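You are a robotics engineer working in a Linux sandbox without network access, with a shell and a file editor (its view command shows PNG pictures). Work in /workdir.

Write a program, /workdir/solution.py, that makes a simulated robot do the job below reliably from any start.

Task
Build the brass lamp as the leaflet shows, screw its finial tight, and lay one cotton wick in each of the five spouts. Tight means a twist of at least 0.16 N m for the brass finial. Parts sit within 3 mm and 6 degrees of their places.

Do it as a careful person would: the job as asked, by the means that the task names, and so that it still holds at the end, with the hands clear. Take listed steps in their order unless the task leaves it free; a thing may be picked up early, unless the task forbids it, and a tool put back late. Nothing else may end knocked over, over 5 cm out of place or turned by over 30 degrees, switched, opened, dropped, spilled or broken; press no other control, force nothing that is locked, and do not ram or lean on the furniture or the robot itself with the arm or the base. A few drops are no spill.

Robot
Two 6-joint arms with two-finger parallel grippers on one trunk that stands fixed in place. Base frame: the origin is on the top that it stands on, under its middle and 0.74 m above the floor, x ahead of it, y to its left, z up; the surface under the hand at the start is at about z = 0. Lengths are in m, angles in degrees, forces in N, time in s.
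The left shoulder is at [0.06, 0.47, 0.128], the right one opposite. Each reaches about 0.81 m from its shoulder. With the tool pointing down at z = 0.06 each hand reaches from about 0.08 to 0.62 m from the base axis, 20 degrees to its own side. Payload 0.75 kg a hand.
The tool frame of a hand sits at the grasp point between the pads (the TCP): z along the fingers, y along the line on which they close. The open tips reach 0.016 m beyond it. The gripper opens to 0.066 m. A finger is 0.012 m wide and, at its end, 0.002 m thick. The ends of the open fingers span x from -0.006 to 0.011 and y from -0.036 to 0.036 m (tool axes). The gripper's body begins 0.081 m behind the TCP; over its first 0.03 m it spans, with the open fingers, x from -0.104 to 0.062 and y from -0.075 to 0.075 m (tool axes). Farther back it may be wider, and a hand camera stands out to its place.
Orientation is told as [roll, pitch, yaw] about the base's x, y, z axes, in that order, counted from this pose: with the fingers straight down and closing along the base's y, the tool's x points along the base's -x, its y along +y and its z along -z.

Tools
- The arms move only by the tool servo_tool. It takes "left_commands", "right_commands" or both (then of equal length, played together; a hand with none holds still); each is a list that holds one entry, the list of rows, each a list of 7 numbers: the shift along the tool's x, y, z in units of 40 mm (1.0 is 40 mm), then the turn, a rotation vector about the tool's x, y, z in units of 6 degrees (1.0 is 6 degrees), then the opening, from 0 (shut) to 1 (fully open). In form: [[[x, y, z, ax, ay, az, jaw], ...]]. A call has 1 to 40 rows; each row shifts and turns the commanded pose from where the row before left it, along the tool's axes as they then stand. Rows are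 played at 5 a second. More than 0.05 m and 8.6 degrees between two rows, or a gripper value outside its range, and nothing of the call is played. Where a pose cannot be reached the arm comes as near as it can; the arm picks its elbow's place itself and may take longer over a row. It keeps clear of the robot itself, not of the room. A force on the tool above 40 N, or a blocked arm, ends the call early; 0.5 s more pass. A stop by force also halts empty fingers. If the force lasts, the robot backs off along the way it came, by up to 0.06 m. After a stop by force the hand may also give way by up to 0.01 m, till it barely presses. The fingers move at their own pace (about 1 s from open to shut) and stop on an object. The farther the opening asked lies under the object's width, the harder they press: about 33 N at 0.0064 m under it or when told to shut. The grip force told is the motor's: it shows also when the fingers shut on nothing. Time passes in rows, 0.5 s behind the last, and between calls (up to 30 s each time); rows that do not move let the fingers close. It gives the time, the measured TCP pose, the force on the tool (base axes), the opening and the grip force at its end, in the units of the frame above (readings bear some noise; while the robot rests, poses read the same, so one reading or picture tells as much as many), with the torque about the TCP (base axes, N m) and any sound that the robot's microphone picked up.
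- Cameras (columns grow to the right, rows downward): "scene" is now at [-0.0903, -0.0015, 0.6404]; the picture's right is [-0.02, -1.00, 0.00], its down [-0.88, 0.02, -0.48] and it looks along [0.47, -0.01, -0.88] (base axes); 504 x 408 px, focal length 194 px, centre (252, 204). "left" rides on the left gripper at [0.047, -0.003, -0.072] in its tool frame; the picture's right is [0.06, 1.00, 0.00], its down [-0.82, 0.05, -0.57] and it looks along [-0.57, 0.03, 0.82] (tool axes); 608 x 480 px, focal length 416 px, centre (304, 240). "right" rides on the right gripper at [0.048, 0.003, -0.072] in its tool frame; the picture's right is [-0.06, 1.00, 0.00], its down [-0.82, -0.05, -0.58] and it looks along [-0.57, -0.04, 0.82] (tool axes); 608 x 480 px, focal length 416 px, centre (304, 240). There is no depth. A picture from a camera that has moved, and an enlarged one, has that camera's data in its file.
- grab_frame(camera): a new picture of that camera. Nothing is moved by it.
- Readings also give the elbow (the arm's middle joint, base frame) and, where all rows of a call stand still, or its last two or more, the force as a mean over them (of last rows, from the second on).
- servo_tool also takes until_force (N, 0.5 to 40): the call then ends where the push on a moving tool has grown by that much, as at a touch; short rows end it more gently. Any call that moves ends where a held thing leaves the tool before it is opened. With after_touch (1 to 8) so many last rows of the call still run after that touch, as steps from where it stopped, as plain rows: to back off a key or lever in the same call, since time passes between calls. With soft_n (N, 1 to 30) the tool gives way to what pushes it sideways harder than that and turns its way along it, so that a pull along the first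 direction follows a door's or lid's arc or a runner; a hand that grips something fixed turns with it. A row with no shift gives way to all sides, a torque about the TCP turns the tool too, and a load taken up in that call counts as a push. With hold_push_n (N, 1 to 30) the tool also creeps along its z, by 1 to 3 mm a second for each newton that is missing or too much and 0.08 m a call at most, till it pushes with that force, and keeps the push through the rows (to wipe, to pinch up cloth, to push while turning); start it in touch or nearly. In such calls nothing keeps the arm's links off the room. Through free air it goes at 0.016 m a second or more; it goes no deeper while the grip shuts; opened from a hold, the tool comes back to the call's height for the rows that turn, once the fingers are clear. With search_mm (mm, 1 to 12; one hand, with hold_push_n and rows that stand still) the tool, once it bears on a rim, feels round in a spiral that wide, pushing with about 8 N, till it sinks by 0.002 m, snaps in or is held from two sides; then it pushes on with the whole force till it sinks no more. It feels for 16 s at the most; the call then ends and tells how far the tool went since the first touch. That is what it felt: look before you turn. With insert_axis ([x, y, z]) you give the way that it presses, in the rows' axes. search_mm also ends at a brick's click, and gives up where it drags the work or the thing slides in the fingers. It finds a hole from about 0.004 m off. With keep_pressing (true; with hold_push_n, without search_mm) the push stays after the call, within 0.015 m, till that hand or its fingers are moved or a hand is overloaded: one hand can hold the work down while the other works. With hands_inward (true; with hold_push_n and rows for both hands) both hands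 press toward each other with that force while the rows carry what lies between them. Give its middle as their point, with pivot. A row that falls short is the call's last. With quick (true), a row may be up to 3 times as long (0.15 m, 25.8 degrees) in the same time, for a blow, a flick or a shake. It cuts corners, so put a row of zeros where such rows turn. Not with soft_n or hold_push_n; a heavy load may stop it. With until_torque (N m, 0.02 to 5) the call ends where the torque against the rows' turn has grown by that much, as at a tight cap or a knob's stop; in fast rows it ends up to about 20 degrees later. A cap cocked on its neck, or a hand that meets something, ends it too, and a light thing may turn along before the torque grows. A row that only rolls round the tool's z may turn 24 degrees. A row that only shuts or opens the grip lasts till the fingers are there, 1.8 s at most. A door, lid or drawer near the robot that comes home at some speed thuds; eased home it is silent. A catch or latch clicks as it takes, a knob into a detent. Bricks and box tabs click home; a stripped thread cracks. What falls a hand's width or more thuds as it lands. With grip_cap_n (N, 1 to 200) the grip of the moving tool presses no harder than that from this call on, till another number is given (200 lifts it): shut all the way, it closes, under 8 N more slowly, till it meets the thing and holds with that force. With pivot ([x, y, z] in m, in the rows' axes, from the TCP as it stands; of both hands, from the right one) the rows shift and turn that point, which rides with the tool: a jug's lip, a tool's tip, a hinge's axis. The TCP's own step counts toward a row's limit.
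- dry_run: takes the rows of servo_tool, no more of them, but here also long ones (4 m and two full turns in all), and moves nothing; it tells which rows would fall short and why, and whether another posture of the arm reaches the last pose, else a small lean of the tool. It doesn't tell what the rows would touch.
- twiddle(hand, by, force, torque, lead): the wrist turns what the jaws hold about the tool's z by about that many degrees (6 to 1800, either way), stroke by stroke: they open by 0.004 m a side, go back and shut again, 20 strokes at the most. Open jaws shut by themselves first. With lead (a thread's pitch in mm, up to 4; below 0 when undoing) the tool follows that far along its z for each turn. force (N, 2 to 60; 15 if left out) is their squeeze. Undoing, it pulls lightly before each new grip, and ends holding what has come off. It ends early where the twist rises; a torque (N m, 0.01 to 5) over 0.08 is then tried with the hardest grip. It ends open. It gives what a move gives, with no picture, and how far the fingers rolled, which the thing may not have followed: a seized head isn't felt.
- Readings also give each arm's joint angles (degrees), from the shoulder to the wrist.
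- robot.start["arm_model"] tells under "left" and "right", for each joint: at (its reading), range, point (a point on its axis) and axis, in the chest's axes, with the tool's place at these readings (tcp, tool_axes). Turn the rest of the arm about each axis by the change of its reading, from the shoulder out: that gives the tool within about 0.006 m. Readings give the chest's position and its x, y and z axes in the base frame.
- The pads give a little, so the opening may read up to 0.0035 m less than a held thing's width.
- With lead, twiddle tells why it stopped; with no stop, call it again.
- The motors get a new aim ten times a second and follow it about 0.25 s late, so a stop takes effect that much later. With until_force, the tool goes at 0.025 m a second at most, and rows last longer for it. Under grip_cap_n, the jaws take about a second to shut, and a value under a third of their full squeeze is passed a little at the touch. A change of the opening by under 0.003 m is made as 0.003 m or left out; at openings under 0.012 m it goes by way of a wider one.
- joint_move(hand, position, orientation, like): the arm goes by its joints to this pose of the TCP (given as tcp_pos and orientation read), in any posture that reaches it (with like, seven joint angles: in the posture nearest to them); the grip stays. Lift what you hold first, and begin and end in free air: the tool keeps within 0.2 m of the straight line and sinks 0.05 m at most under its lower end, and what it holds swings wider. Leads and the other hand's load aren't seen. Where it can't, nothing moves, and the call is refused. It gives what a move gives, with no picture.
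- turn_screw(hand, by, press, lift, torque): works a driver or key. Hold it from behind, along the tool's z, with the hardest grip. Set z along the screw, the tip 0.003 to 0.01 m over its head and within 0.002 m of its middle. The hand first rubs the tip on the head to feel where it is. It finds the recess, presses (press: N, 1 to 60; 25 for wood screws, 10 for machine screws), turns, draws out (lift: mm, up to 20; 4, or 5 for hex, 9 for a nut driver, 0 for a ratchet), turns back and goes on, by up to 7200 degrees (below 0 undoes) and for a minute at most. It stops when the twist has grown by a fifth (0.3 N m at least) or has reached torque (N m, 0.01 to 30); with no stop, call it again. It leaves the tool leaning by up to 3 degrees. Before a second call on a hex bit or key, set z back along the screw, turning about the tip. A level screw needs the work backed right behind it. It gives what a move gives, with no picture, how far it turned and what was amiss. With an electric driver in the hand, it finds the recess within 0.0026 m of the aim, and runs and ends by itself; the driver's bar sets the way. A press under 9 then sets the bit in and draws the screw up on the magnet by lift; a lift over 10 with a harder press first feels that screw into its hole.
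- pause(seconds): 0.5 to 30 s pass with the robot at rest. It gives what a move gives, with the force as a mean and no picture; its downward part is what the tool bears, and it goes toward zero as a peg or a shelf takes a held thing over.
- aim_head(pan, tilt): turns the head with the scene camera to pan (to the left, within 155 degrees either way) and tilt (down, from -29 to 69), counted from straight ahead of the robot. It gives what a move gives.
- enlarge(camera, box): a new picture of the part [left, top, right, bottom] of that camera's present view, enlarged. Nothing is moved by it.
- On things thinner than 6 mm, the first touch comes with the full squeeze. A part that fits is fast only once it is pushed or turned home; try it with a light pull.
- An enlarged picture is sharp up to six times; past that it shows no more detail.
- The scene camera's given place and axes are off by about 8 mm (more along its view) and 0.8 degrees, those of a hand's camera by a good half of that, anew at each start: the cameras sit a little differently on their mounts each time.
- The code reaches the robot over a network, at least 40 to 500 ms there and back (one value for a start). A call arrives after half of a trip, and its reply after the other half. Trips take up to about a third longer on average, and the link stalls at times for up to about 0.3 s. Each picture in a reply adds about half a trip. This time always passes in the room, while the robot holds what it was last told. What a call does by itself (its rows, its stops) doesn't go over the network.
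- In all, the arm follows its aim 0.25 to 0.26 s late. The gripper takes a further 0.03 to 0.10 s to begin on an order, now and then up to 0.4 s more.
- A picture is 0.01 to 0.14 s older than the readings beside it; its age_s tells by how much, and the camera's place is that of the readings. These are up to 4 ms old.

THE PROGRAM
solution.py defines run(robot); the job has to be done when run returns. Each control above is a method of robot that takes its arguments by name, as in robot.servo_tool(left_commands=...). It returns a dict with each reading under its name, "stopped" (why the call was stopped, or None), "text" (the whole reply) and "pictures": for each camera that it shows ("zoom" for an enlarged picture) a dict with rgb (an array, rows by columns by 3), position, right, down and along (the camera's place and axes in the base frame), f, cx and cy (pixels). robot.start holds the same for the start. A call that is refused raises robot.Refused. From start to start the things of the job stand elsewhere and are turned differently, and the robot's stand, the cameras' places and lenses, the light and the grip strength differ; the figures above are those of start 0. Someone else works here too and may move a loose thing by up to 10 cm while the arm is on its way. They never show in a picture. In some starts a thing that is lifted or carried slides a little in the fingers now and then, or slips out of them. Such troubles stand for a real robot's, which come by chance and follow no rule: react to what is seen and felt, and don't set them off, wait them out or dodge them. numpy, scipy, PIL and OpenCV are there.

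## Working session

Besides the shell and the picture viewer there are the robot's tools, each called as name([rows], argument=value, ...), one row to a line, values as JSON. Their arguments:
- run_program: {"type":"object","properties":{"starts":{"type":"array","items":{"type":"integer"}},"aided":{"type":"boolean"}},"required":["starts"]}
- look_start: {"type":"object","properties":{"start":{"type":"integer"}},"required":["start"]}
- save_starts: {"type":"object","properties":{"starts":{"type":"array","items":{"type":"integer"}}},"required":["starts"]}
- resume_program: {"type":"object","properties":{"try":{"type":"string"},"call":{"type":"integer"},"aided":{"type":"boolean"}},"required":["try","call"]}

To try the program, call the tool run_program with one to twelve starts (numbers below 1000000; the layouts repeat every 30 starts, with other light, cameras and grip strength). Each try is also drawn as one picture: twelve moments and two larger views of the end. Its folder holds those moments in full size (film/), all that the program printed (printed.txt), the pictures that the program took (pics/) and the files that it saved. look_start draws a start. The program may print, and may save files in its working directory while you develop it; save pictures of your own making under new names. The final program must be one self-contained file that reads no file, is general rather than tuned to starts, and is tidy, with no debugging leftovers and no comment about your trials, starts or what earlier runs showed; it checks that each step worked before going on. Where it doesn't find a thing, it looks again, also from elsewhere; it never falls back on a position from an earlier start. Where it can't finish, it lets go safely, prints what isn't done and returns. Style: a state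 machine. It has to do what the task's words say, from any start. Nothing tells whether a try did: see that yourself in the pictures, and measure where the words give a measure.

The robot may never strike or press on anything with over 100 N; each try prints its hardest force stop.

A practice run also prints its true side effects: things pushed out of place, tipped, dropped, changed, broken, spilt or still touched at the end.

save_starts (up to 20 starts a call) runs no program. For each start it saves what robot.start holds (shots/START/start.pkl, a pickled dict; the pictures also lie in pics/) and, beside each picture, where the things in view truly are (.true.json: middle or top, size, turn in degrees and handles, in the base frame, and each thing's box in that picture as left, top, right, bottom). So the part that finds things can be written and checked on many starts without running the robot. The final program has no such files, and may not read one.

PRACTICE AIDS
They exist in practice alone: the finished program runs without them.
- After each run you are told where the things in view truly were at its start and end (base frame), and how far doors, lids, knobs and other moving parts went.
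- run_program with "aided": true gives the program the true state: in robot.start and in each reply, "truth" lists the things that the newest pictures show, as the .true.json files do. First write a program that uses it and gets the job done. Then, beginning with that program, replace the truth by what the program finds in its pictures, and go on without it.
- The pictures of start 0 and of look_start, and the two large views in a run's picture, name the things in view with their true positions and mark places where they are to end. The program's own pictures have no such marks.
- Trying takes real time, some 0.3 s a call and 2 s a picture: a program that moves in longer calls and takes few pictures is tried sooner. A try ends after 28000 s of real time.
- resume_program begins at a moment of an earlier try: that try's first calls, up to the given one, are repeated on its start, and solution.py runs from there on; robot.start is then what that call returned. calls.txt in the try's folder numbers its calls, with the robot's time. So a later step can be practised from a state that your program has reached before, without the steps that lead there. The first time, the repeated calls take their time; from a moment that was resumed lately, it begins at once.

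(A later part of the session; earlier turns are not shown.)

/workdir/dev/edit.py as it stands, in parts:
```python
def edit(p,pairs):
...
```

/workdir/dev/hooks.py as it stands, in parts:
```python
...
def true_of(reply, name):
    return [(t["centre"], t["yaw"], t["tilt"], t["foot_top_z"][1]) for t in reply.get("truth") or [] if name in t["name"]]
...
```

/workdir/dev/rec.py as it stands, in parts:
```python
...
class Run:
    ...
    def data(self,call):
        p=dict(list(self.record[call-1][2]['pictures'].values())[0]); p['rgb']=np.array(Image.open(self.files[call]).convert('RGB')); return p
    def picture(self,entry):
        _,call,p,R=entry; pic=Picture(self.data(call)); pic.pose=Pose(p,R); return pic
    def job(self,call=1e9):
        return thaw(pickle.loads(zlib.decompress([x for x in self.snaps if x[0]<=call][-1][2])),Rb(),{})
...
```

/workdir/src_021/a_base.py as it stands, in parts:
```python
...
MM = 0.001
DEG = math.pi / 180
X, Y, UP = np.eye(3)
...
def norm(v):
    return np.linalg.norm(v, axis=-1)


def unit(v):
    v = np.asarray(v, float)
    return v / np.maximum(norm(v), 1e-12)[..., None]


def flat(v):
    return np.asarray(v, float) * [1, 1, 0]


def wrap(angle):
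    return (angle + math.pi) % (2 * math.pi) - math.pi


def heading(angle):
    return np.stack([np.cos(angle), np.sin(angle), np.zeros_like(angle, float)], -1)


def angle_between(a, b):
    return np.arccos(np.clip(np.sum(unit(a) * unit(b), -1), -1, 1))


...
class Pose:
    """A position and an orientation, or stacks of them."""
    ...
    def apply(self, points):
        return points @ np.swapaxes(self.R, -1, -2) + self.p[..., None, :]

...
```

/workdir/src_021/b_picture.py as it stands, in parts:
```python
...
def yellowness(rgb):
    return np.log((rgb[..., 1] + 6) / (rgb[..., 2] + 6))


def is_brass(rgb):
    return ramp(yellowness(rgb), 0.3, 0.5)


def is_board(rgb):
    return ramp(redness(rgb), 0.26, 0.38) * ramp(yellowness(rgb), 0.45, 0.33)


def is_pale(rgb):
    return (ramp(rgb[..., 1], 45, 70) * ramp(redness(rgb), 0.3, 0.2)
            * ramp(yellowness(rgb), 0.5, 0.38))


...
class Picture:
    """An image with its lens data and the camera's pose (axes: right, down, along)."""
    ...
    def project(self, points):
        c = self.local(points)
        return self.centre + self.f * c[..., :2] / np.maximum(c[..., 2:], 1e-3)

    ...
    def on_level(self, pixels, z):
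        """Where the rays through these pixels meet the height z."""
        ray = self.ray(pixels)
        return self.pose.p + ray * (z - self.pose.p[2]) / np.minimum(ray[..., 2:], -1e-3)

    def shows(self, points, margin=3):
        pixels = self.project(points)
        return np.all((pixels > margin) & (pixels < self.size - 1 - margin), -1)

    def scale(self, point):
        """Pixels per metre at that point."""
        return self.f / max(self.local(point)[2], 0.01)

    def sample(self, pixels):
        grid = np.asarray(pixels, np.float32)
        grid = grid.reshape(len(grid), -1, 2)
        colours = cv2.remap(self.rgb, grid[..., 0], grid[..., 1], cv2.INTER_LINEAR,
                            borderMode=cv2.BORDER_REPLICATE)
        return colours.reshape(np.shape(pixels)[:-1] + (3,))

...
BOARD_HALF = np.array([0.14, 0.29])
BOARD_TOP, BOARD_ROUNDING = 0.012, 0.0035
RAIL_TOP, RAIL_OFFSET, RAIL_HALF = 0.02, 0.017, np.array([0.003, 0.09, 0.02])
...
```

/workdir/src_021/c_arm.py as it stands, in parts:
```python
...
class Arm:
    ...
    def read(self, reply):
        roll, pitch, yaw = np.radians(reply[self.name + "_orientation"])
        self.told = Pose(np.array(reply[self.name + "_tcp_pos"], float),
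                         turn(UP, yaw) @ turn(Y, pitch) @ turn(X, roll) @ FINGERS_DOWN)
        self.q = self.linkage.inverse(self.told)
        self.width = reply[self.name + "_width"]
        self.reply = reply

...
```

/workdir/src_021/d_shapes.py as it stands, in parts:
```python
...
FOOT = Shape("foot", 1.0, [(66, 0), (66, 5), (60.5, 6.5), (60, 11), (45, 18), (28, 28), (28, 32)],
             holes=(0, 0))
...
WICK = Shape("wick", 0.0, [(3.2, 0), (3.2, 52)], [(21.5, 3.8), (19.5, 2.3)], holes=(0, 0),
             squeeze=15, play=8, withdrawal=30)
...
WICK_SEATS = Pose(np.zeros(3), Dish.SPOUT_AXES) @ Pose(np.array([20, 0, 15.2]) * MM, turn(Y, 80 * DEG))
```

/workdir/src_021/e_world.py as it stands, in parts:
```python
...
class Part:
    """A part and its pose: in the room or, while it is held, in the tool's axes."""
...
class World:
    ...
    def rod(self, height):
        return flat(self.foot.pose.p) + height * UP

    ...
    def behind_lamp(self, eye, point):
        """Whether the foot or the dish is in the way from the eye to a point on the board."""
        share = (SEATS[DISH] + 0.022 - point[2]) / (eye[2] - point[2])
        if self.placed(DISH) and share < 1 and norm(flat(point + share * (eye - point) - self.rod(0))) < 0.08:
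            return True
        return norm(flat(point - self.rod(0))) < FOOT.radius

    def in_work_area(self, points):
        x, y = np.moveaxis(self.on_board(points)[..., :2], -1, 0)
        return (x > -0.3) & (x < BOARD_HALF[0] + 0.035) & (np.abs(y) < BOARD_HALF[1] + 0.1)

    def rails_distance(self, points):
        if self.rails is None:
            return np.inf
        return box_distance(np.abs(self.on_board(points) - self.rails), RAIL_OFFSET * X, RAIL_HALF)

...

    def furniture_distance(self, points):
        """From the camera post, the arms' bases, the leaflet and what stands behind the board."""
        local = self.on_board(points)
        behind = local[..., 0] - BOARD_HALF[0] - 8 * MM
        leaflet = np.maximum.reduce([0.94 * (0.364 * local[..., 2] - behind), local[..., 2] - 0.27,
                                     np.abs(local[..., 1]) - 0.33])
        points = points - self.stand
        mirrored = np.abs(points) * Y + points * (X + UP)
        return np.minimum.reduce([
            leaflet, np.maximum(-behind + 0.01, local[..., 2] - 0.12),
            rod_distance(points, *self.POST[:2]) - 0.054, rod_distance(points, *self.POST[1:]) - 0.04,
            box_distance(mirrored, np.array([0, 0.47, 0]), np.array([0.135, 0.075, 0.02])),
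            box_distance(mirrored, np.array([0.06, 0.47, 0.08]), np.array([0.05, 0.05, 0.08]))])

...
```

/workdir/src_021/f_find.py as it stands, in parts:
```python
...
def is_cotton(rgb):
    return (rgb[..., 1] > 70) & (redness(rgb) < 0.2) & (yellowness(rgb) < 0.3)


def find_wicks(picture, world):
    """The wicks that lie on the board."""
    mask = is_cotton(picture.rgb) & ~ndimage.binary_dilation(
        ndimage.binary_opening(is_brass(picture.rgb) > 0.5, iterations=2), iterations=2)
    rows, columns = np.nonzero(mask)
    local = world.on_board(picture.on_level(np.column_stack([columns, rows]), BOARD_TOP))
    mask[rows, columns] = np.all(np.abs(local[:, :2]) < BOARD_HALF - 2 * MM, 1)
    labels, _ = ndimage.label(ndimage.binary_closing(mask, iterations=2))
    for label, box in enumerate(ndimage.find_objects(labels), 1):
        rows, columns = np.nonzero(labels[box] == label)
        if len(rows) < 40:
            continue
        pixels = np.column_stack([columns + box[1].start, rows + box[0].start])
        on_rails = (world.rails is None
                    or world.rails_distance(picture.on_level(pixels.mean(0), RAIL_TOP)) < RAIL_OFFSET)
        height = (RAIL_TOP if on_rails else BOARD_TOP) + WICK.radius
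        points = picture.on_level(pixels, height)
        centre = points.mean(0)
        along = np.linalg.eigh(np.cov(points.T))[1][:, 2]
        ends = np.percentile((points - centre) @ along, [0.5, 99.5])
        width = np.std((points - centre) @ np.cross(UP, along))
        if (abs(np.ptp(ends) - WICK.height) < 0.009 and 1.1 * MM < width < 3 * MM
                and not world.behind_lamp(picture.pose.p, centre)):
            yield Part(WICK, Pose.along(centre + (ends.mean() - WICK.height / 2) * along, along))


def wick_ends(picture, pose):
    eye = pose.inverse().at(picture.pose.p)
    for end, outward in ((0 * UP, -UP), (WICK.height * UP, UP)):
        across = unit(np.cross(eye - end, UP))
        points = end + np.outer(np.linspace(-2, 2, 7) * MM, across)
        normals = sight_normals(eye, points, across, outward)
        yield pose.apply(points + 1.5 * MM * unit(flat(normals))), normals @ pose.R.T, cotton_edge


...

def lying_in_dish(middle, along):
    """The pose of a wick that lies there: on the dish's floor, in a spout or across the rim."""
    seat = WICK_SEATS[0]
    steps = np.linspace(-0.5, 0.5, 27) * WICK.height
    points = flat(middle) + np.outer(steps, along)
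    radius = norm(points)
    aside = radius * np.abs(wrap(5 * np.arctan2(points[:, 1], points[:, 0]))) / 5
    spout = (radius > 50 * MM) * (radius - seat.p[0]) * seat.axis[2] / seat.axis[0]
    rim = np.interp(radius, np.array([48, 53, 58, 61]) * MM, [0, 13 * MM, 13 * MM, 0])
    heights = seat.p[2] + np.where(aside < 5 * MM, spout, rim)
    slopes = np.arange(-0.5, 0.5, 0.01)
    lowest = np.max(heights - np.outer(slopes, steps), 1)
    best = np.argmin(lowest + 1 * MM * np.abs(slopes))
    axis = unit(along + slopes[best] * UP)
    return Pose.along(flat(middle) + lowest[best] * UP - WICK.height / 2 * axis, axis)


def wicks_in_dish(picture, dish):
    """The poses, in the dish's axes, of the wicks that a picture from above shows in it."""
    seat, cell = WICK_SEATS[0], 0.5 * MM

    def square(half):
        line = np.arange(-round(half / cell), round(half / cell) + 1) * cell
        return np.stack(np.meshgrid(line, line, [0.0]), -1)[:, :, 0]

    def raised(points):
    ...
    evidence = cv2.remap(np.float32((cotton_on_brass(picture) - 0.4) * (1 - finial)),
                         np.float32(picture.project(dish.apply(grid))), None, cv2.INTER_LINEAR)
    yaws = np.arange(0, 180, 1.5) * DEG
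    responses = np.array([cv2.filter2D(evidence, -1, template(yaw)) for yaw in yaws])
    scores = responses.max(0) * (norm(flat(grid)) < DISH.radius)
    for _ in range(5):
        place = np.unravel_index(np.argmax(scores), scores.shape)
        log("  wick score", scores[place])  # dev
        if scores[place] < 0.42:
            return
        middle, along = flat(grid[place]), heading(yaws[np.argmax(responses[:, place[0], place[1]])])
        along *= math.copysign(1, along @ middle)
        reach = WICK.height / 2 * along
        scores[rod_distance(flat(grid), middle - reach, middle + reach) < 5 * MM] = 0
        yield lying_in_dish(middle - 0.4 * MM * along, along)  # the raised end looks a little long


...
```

View /workdir/pics/a.png

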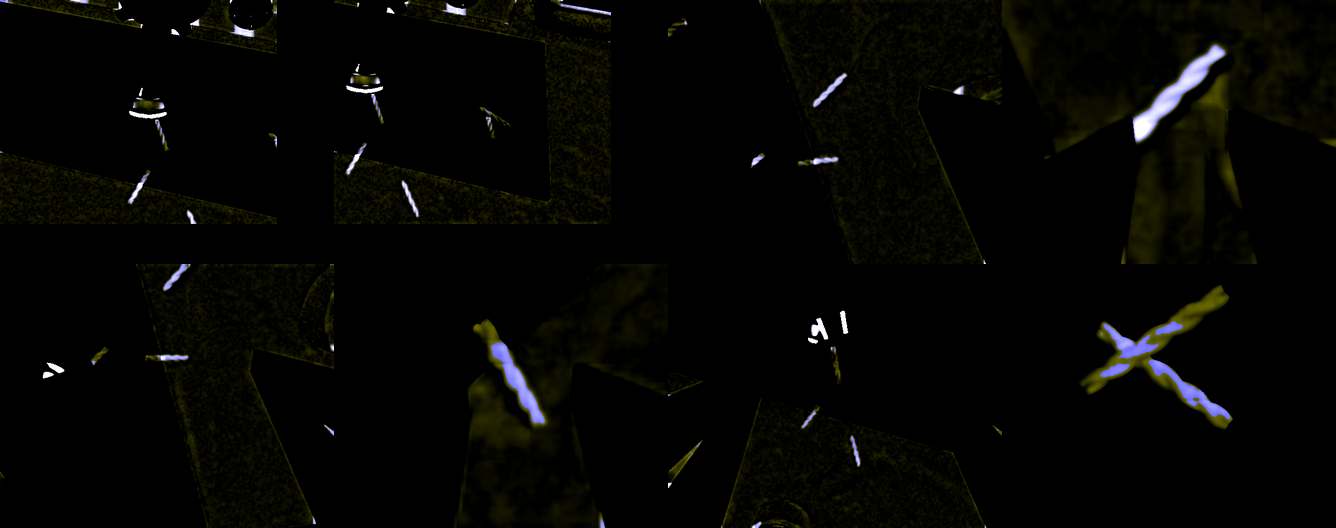

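```bash
cd /workdir; cat > dev/e2.py <<'E'
exec(open('/workdir/dev/edit.py').read())
edit('src/f_find.py', [
(('def find_wicks(picture, world):','def wick_ends(picture, pose):'),
'''def cotton_mask(picture, world):
    """The pixels of the work area that are pale on the board, or whiter than the table round them."""
    size = int(0.012 * picture.scale(picture.on_level(picture.size / 2, 0))) + 3
    whiter = ndimage.black_tophat(ndimage.gaussian_filter(yellowness(picture.rgb), size / 20), size) > 0.05
    mask = is_cotton(picture.rgb) & ~ndimage.binary_dilation(
        ndimage.binary_opening(is_brass(picture.rgb) > 0.5, iterations=2), iterations=2)
    points = picture.on_level(np.argwhere(mask)[:, ::-1], BOARD_TOP)
    on_board = np.all(np.abs(world.on_board(points)[:, :2]) < BOARD_HALF - 2 * MM, 1)
    mask[mask] = on_board | whiter[mask] & world.in_work_area(points)
    return ndimage.binary_closing(mask, iterations=2)


def strands(points):
    """Splits a patch of level points into straight strips as wide as a wick, the fullest first."""
    normals, lines = heading(np.arange(0, 180, 3) * DEG), np.arange(-40, 41) * MM
    least = max(len(points) / 6, 40)
    while len(points) > least:
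        offsets = (points - points.mean(0)) @ normals.T
        counts = np.sum(np.abs(offsets[::1 + len(points) // 400, :, None] - lines) < WICK.radius, 0)
        normal, line = np.unravel_index(np.argmax(counts), counts.shape)
        inside = np.abs(offsets[:, normal] - lines[line]) < 5.5 * MM
        if inside.sum() < least:
            return
        yield points[inside]
        points = points[~inside]


def lying_wick(middle, along, bed):
    """The pose of a wick at that place and heading; bed tells the least height of its axis at a point."""
    steps, slopes = np.linspace(-0.5, 0.5, 27) * WICK.height, np.arange(-0.5, 0.5, 0.01)
    lowest = np.max(bed(flat(middle) + np.outer(steps, along)) - np.outer(slopes, steps), 1)
    best = np.argmin(lowest + 1 * MM * np.abs(slopes))
    axis = unit(along + slopes[best] * UP)
    return Pose.along(flat(middle) + lowest[best] * UP - WICK.height / 2 * axis, axis)


def wick_from_strand(picture, world, points):
    """The wick that a strip of cotton shows, though one of its ends may be hidden; or None."""
    centre, along = points.mean(0), np.linalg.eigh(np.cov(points.T))[1][:, 2]
    ends = centre + np.outer(np.percentile((points - centre) @ along, [0.5, 99.5]), along)
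    beyond = ends + np.outer([-4 * MM, 4 * MM], along)
    colours = picture.sample(picture.project(beyond))
    free = picture.shows(beyond) & (np.maximum(is_board(colours), is_pale(colours)) > 0.5)
    if not free.any() or not 1.1 * MM < np.std((points - centre) @ np.cross(UP, along)) < 3 * MM:
        return None
    pixels = picture.project(ends)
    for _ in range(4):
        along, spare = unit(flat(ends[1] - ends[0])), norm(ends[1] - ends[0]) - WICK.height
        middle = ends.mean(0) + along * (min(spare, 2 * MM) / 2 - MM) * (int(free[1]) - int(free[0]))
        pose = lying_wick(middle, along, lambda points: world.ground_height(points) + WICK.radius)
        ends = picture.on_level(pixels, pose.apply(np.outer([0, WICK.height], UP))[:, 2:])
    fits = (-9 if free.all() else -20) * MM < spare < 9 * MM
    return Part(WICK, pose) if fits and not world.behind_lamp(picture.pose.p, middle) else None


def find_wicks(picture, world):
    """The wicks that lie on the rails, the board or the table."""
    labels, _ = ndimage.label(cotton_mask(picture, world))
    for label, box in enumerate(ndimage.find_objects(labels), 1):
        pixels = np.argwhere(labels[box] == label)[:, ::-1] + [box[1].start, box[0].start]
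        for points in strands(picture.on_level(pixels, RAIL_TOP + WICK.radius)):
            yield from filter(None, [wick_from_strand(picture, world, points)])


'''),
(('def lying_in_dish(middle, along):','def wicks_in_dish(picture, dish):'),
'''def dish_bed(points):
    """The least height of a wick's axis on the dish's floor, in a spout or across the rim."""
    seat, radius = WICK_SEATS[0], norm(points)
    aside = radius * np.abs(wrap(5 * np.arctan2(points[:, 1], points[:, 0]))) / 5
    spout = (radius > 50 * MM) * (radius - seat.p[0]) * seat.axis[2] / seat.axis[0]
    rim = np.interp(radius, np.array([48, 53, 58, 61]) * MM, [0, 13 * MM, 13 * MM, 0])
    return seat.p[2] + np.where(aside < 5 * MM, spout, rim)


'''),
('yield lying_in_dish(middle - 0.4 * MM * along, along)  # the raised end looks a little long',
 'yield lying_wick(middle - 0.4 * MM * along, along, dish_bed)  # the raised end looks a little long'),
('if scores[place] < 0.42:','if scores[place] < 0.5:'),
])
edit('src/e_world.py', [
('''    def furniture_distance(self, points):''',
'''    def ground_height(self, points):
        """The top of the table, board, rails or foot; unknown rails may be anywhere on the board."""
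        on_board = np.all(np.abs(self.on_board(points)[..., :2]) < BOARD_HALF, -1)
        on_rails = self.rails is None or self.rails_distance(flat(points) + BOARD_TOP * UP) < 0.5 * MM
        on_foot = np.interp(norm(flat(points - self.rod(0))), *FOOT.profile[:0:-1].T, right=0)
        return on_board * np.where(on_rails, RAIL_TOP, BOARD_TOP + on_foot)

    def furniture_distance(self, points):'''),
])
E
cat dev/edit.py; python dev/e2.py
cat > dev/t74.py <<'E'
exec(open('/workdir/dev/rec.py').read().split("if __name__")[0])
import time
r=Run('022_start71'); job=r.job(); world=job.world
pics={}
for c in (485,486,487):
    p=Picture(r.data(c)); p.pose=job.head; pics[c]=p
for k in r.kept:
    if k.get('kind')=='stray': pics[k['call']]=r.picture(k['picture'])
T=true_of(r.record[484][2],'wick'); off=world.rod(0)-np.array([0.377,0.028,0]); print('offset',off/MM)
for c,p in pics.items():
    t0=time.time(); ws=list(find_wicks(p,world)); print(c,'%.2f s'%(time.time()-t0))
    for w in ws:
        k=np.argmin([norm(w.middle-off-np.array(t[0])) for t in T])
        print('   ',k,(w.middle-off-np.array(T[k][0]))/MM,'yaw %.0f'%(np.degrees(wrap(2*(math.atan2(w.pose.axis[1],w.pose.axis[0])-T[k][1]*DEG)))/2),'slope %.0f (%d)'%(abs(90-angle_between(w.pose.axis,UP)/DEG),T[k][2]))
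E
python dev/t74.py
```

```text
def edit(p,pairs):
    p='/workdir/'+p; s=open(p).read()
    for old,new in pairs:
        if isinstance(old,tuple):
            i=s.index(old[0]); j=s.index(old[1],i) if old[1] else len(s); s=s[:i]+new+s[j:]
        else:
            assert s.count(old)==1,(p,old,s.count(old)); s=s.replace(old,new)
    open(p,'w').write(s)
offset [-6.09 -4.31  0.  ]
485 0.15 s
    2 [2.99 1.3  2.92] yaw 2 slope 6 (0)
    1 [ 1.07 -0.39  0.4 ] yaw 0 slope 19 (22)
486 0.08 s
    1 [ 0.36  0.21 -0.1 ] yaw -0 slope 18 (22)
487 0.14 s
    4 [214.07  67.45 -18.8 ] yaw 15 slope 0 (22)
    2 [2.98 1.39 2.92] yaw 2 slope 6 (0)
    3 [ 3.07 -1.12 -0.2 ] yaw 1 slope 10 (11)
    4 [ 5.95 -3.76 -6.8 ] yaw -10 slope 0 (22)
    1 [ 0.9  -0.44  0.4 ] yaw 1 slope 19 (22)
    0 [ 1.14 -1.14  0.2 ] yaw 1 slope 0 (60)
489 0.10 s
    0 [ 0.42 -2.94  0.2 ] yaw 1 slope 0 (60)
    1 [ 0.35 -2.2   0.4 ] yaw 2 slope 19 (22)
491 0.09 s
    0 [ 2.45 -1.86  0.2 ] yaw 2 slope 0 (60)
493 0.11 s
    0 [-0.82 -4.18  0.2 ] yaw 0 slope 0 (60)
    1 [ 0.49 -3.03  0.4 ] yaw 2 slope 19 (22)
495 0.08 s
    1 [ 0.98 -2.46  0.4 ] yaw 1 slope 19 (22)
497 0.10 s
    2 [ 0.41 -2.88  0.2 ] yaw 0 slope 0 (0)
    1 [ 1.03 -3.75  0.4 ] yaw 1 slope 19 (22)
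    0 [ 0.37 -4.02  0.2 ] yaw 0 slope 0 (60)
499 0.12 s
    4 [ 2.53 -0.26 -6.8 ] yaw -3 slope 0 (22)
    3 [ 0.44 -2.55 -0.04] yaw -0 slope 10 (11)
    2 [ 0.56 -1.07  0.2 ] yaw 1 slope 0 (0)
501 0.11 s
    4 [-0.08  1.54 -6.8 ] yaw 4 slope 0 (22)
    3 [ 1.09 -2.04 -0.04] yaw -0 slope 10 (11)
503 0.13 s
    4 [ 1.79 -0.17 -6.8 ] yaw -2 slope 0 (22)
    3 [ 0.03 -2.6  -0.04] yaw -0 slope 10 (11)
    2 [ 0.27 -1.14  0.2 ] yaw 0 slope 0 (0)
    4 [212.22  63.9  -18.8 ] yaw 13 slope 0 (22)
    2 [240.14  68.67 -11.8 ] yaw 64 slope 0 (0)
505 0.08 s
    3 [ 1.06 -2.09 -0.04] yaw -0 slope 10 (11)
    4 [-1.18  0.28 -6.8 ] yaw 6 slope 0 (22)
```

```bash
cd /workdir && wc -l src/*.py && diff -rq src src_021; cat src/f_find.py
```

```text
   148 src/a_base.py
   247 src/b_picture.py
   321 src/c_arm.py
   256 src/d_shapes.py
   209 src/e_world.py
   287 src/f_find.py
   350 src/g_plan.py
   135 src/h_rig.py
   809 src/i_job.py
  2762 total
Files src/e_world.py and src_021/e_world.py differ
Files src/f_find.py and src_021/f_find.py differ
# ---------------------------------------------------------------------------- finding things

def fit_part(edges, picture, pose, prior, search, screen=None):
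    """Fits a part's edges within a search distance; screen holds balls that may hide some."""
    def outline(picture, pose):
        for points, normals, judge in edges(picture, pose):
            seen = slice(None) if screen is None else ~hidden_by(screen, picture.pose.p, points)
            yield points[seen], normals[seen], judge

    scale = picture.scale(pose.p)
    widest, finest = max(search * scale, 4), max(0.5 * MM * scale, 3)
    reaches = np.geomspace(widest, finest, 2 + int(math.log2(1 + widest / finest)))
    return fit_outline(outline, [picture], pose, prior, [*reaches, finest])


def fit_carried(shape, picture, pose, rises, screen):
    """Fits a held part, starting from each of these heights above the pose till it fits well."""
    best = None
    for rise in rises:
        fit = fit_part(shape.outline, picture, pose.shifted(rise * UP), spread(2.5 * MM, 4 * DEG), 5 * MM, screen)
        if best is None or fit.support > best.support + 0.1:
            best = fit
        if best.support > 0.7:
            break
    return best


def bore_shows(shape, picture, pose):
    """How plainly a dark bore shows where the pose has one (0 to 1)."""
    for points, _, judge in shape.face_edges(pose.inverse().at(picture.pose.p)):
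        if judge is hole_edge:
            rim = pose.apply(points)
            inner, outer = (picture.sample(picture.project(rim.mean(0) + size * (rim - rim.mean(0))))
                            for size in (0.5, 1.6))
            return hole_edge(inner, outer).mean()
    return 0.0


def fit_resting(shape, picture, pose, world, search):
    """The best fit of a part that lies on the board, on the table or across an edge."""
    way = unit(pose.at(shape.middle) - picture.pose.p)
    starts, edge = [(pose, 0.3 * DEG)], world.nearest_edge(shape, world.rested(shape, pose, way))
    if edge is not None:
        middle = Pose(pose.at(shape.middle), np.eye(3))
        starts += [(middle @ Pose(np.zeros(3), turn(edge, lean * DEG)) @ middle.inverse() @ pose, 6 * DEG)
                   for lean in (0, -20, 20)]
    fits = []
    for pose, lean in starts:
        prior = spread(np.array([search, search, 0.7 * MM]), np.array([lean, lean, 15 * DEG]))
        for width in (search, search / 3):
            fit = fit_part(shape.outline, picture, world.rested(shape, pose, way), prior, width)
            pose = fit.pose
        fits.append(Part(shape, pose, fit.support + 0.15 * bore_shows(shape, picture, pose)
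                         - 0.07 * (lean > 1 * DEG)))
        if fits[0].score > 0.95:
            break
    return max(fits, key=lambda part: part.score)


def brass_blobs(picture, world, known):
    """The brass areas of the work area, less the known parts: (corner, mask, spot) of each."""
    mask = is_brass(picture.rgb) > 0.5
    for part in known:
        mask &= part.shape.paint(picture, part.pose, np.zeros(mask.shape, np.uint8)) == 0
    mask[rows, columns] = world.in_work_area(picture.on_level(np.column_stack([columns, rows]), 0.02))
    labels, _ = ndimage.label(ndimage.binary_opening(ndimage.binary_fill_holes(mask), iterations=2))
    for label, box in enumerate(ndimage.find_objects(labels), 1):
        corner, blob = np.array([box[1].start, box[0].start]), labels[box] == label
        yield corner, blob, picture.on_level(corner + np.argwhere(blob).mean(0)[::-1], 0.025)


def match_silhouettes(picture, corner, blob, spot, shapes):
    """The shapes and resting poses whose silhouettes best match a brass area."""
    scale = picture.scale(spot)
    zoom, border, area = min(1.0, 700 / scale), int(0.012 * scale), blob.sum() / scale ** 2
    padded = cv2.resize(np.pad(blob, border).astype(np.float32), None, fx=zoom, fy=zoom,
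                        interpolation=cv2.INTER_AREA)
    matches = []
    for shape in shapes:
        half = int(1.35 * math.hypot(shape.radius, shape.height / 2) * scale * zoom) + 4
        for axes in shape.resting_axes() if area > shape.radius * shape.height else ():
            pose = Pose(spot - axes @ shape.middle, axes)
            inside = shape.paint(picture, pose, np.zeros((2 * half + 1,) * 2, np.uint8), zoom,
                                 picture.project(spot) - half / zoom)
            around = cv2.dilate(inside, np.ones((5, 5), np.uint8)) - inside
            kernel = inside / inside.sum() - 0.6 * around / max(around.sum(), 1)
            response = cv2.filter2D(padded, -1, kernel, borderType=cv2.BORDER_CONSTANT)
            _, score, _, place = cv2.minMaxLoc(response)
            middle = picture.on_level((np.array(place) + 0.5) / zoom - 0.5 + corner - border, 0.025)
            matches.append(Part(shape, pose.shifted(middle - spot), score + 0.04 * (axes[2, 2] > 0.99)))
    kept = []
    for match in sorted(matches, key=lambda match: -match.score):
        if match.score > max(0.55, kept[0].score - 0.15 if kept else 0) and len(kept) < 6 and all(
                other.shape is not match.shape or angle_between(match.pose.axis, other.pose.axis) > 0.7
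                for other in kept):
            kept.append(match)
    return kept


def recognise(pictures, shapes, world, known=()):
    """Finds at most one part of each shape among the brass things in these pictures."""
    found = []
    for least in (0.8, 0.68, 0.58):
        missing = [shape for shape in shapes if all(part.shape is not shape for part in found)]
        candidates, spots = [], []
        for picture in pictures if missing else ():
            for corner, blob, spot in brass_blobs(picture, world, [*known, *found]):
                whole = corner.min() > 1 and np.all(corner + blob.shape[::-1] < picture.size - 1)
                if any(norm(spot - other) < 0.01 for other in spots) or (least > 0.7 and not whole):
                    continue
                spots += [spot] * bool(whole)
                for match in match_silhouettes(picture, corner, blob, spot, missing):
                    part = fit_resting(match.shape, picture, match.pose, world, 4 * MM)
                    part.score = 0.6 * part.score + 0.4 * match.score
                    candidates.append((part, picture))
        for part, picture in sorted(candidates, key=lambda entry: -entry[0].score):
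            taken, own = np.zeros((2, *picture.rgb.shape[:2]), np.uint8)
            for other in found:
                other.shape.paint(picture, other.pose, taken)
            part.shape.paint(picture, part.pose, own)
            if (part.score > least and (own & taken).sum() < 0.4 * own.sum()
                    and all(other.shape is not part.shape for other in found)):
                found.append(part)
    return found


def is_cotton(rgb):
    return (rgb[..., 1] > 70) & (redness(rgb) < 0.2) & (yellowness(rgb) < 0.3)


def cotton_mask(picture, world):
    """The pixels of the work area that are pale on the board, or whiter than the table round them."""
    size = int(0.012 * picture.scale(picture.on_level(picture.size / 2, 0))) + 3
    whiter = ndimage.black_tophat(ndimage.gaussian_filter(yellowness(picture.rgb), size / 20), size) > 0.05
    mask = is_cotton(picture.rgb) & ~ndimage.binary_dilation(
        ndimage.binary_opening(is_brass(picture.rgb) > 0.5, iterations=2), iterations=2)
    points = picture.on_level(np.argwhere(mask)[:, ::-1], BOARD_TOP)
    on_board = np.all(np.abs(world.on_board(points)[:, :2]) < BOARD_HALF - 2 * MM, 1)
    mask[mask] = on_board | whiter[mask] & world.in_work_area(points)
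    return ndimage.binary_closing(mask, iterations=2)


def strands(points):
    """Splits a patch of level points into straight strips as wide as a wick, the fullest first."""
    normals, lines = heading(np.arange(0, 180, 3) * DEG), np.arange(-40, 41) * MM
    least = max(len(points) / 6, 40)
    while len(points) > least:
        offsets = (points - points.mean(0)) @ normals.T
        counts = np.sum(np.abs(offsets[::1 + len(points) // 400, :, None] - lines) < WICK.radius, 0)
        normal, line = np.unravel_index(np.argmax(counts), counts.shape)
        inside = np.abs(offsets[:, normal] - lines[line]) < 5.5 * MM
        if inside.sum() < least:
            return
        yield points[inside]
        points = points[~inside]


def lying_wick(middle, along, bed):
    """The pose of a wick at that place and heading; bed tells the least height of its axis at a point."""
    steps, slopes = np.linspace(-0.5, 0.5, 27) * WICK.height, np.arange(-0.5, 0.5, 0.01)
    lowest = np.max(bed(flat(middle) + np.outer(steps, along)) - np.outer(slopes, steps), 1)
    best = np.argmin(lowest + 1 * MM * np.abs(slopes))
    axis = unit(along + slopes[best] * UP)
    return Pose.along(flat(middle) + lowest[best] * UP - WICK.height / 2 * axis, axis)


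def wick_from_strand(picture, world, points):
    """The wick that a strip of cotton shows, though one of its ends may be hidden; or None."""
    centre, along = points.mean(0), np.linalg.eigh(np.cov(points.T))[1][:, 2]
    ends = centre + np.outer(np.percentile((points - centre) @ along, [0.5, 99.5]), along)
    beyond = ends + np.outer([-4 * MM, 4 * MM], along)
    colours = picture.sample(picture.project(beyond))
    free = picture.shows(beyond) & (np.maximum(is_board(colours), is_pale(colours)) > 0.5)
    if not free.any() or not 1.1 * MM < np.std((points - centre) @ np.cross(UP, along)) < 3 * MM:
        return None
    pixels = picture.project(ends)
    for _ in range(4):
        along, spare = unit(flat(ends[1] - ends[0])), norm(ends[1] - ends[0]) - WICK.height
        middle = ends.mean(0) + along * (min(spare, 2 * MM) / 2 - MM) * (int(free[1]) - int(free[0]))
        pose = lying_wick(middle, along, lambda points: world.ground_height(points) + WICK.radius)
        ends = picture.on_level(pixels, pose.apply(np.outer([0, WICK.height], UP))[:, 2:])
    fits = (-9 if free.all() else -20) * MM < spare < 9 * MM
    return Part(WICK, pose) if fits and not world.behind_lamp(picture.pose.p, middle) else None


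def find_wicks(picture, world):
    """The wicks that lie on the rails, the board or the table."""
    labels, _ = ndimage.label(cotton_mask(picture, world))
    for label, box in enumerate(ndimage.find_objects(labels), 1):
        pixels = np.argwhere(labels[box] == label)[:, ::-1] + [box[1].start, box[0].start]
        for points in strands(picture.on_level(pixels, RAIL_TOP + WICK.radius)):
            yield from filter(None, [wick_from_strand(picture, world, points)])


def wick_ends(picture, pose):
    eye = pose.inverse().at(picture.pose.p)
    for end, outward in ((0 * UP, -UP), (WICK.height * UP, UP)):
        across = unit(np.cross(eye - end, UP))
        points = end + np.outer(np.linspace(-2, 2, 7) * MM, across)
        normals = sight_normals(eye, points, across, outward)
        yield pose.apply(points + 1.5 * MM * unit(flat(normals))), normals @ pose.R.T, cotton_edge


def fit_held_wick(picture, pose, screen):
    """Fits the ends of a wick that the fingers leave free only along its length."""
    prior = spread(np.array([0.5, 0.5, 3]) * MM, 0.3 * DEG)
    axes = np.kron(np.eye(2), pose.R)
    return fit_part(wick_ends, picture, pose, axes @ prior @ axes.T, 6 * MM, screen)


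def cotton_on_brass(picture):
    """For each pixel, how much it looks like cotton rather than brass or glare (0 to 1)."""
    green = ndimage.grey_opening(picture.rgb[..., 1], 7)
    glare = ramp(green / ndimage.maximum_filter(cv2.medianBlur(green, 5), 121), 0.94, 0.98)
    return is_grey(picture.rgb) * (1 - glare)


def dish_bed(points):
    """The least height of a wick's axis on the dish's floor, in a spout or across the rim."""
    seat, radius = WICK_SEATS[0], norm(points)
    aside = radius * np.abs(wrap(5 * np.arctan2(points[:, 1], points[:, 0]))) / 5
    spout = (radius > 50 * MM) * (radius - seat.p[0]) * seat.axis[2] / seat.axis[0]
    rim = np.interp(radius, np.array([48, 53, 58, 61]) * MM, [0, 13 * MM, 13 * MM, 0])
    return seat.p[2] + np.where(aside < 5 * MM, spout, rim)


def wicks_in_dish(picture, dish):
    """The poses, in the dish's axes, of the wicks that a picture from above shows in it."""
    seat, cell = WICK_SEATS[0], 0.5 * MM

    def square(half):
        line = np.arange(-round(half / cell), round(half / cell) + 1) * cell
        return np.stack(np.meshgrid(line, line, [0.0]), -1)[:, :, 0]

    def raised(points):
        """At the height of a seated wick's axis."""
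        heights = seat.p[2] + seat.axis[2] / seat.axis[0] * np.maximum(norm(flat(points)) - seat.p[0], 0)
        return flat(points) + heights[..., None] * UP

    def template(yaw):
        along, across, _ = np.moveaxis(np.abs(square(0.032) @ turn(UP, yaw)), -1, 0)
        beyond = (along - WICK.height * seat.axis[0] / 2) / MM
        core = ramp(across / MM, 2.7, 2.2)
        inside = core * ramp(beyond, 0.25, -0.25)
        caps = core * ramp(beyond, 4, 3.5) - inside
        flanks = (beyond < 0) * ramp(np.abs(across / MM - 4.6), 1.2, 0.7)
        return (inside - caps - flanks) / inside.sum()

    grid = raised(square(0.085))
    finial = FINIAL.paint(picture, dish.shifted((SEATS[FINIAL] - SEATS[DISH]) * UP),
                          np.zeros(picture.rgb.shape[:2], np.uint8))
    evidence = cv2.remap(np.float32((cotton_on_brass(picture) - 0.4) * (1 - finial)),
                         np.float32(picture.project(dish.apply(grid))), None, cv2.INTER_LINEAR)
    yaws = np.arange(0, 180, 1.5) * DEG
    responses = np.array([cv2.filter2D(evidence, -1, template(yaw)) for yaw in yaws])
    scores = responses.max(0) * (norm(flat(grid)) < DISH.radius)
    for _ in range(5):
        place = np.unravel_index(np.argmax(scores), scores.shape)
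        log("  wick score", scores[place])  # dev
        if scores[place] < 0.5:
            return
        middle, along = flat(grid[place]), heading(yaws[np.argmax(responses[:, place[0], place[1]])])
        along *= math.copysign(1, along @ middle)
        reach = WICK.height / 2 * along
        scores[rod_distance(flat(grid), middle - reach, middle + reach) < 5 * MM] = 0
        yield lying_wick(middle - 0.4 * MM * along, along, dish_bed)  # the raised end looks a little long


def rod_offset(picture, foot, heights, search, screen):
    """How far aside the rod stands in a picture: direction, distance and edge strength."""
    aside = unit(np.cross(foot + heights[0] * UP - picture.pose.p, UP))
    step = 0.1 * MM
    offsets = np.arange(-round(search / step) - 40, round(search / step) + 41) * step
    points = foot + np.arange(*heights, 0.25 * MM)[:, None, None] * UP + offsets[:, None] * aside
    points = points[picture.shows(points).all(1)
                    & ~hidden_by(screen, picture.pose.p, points[:, len(offsets) // 2])]
    if len(points) < 16:
        return aside, 0.0, 0.0
    strip = ndimage.uniform_filter1d(np.log(picture.sample(picture.project(points)) + 12), 8, axis=0)
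    edges = np.sqrt(np.minimum(norm(strip[:, 4:] - strip[:, :-4]), 0.3)).mean(0) ** 2
    half = round((THREAD_RADIUS if heights[0] > ROD_TOP - 1.5 * THREAD_LENGTH else ROD_RADIUS) / step)
    pairs = ndimage.gaussian_filter1d(np.sqrt(edges[2 * half:] * edges[:-2 * half]), 1.5)
    best = np.argmax(pairs)
    return aside, offsets[best + half + 2], pairs[best]
```

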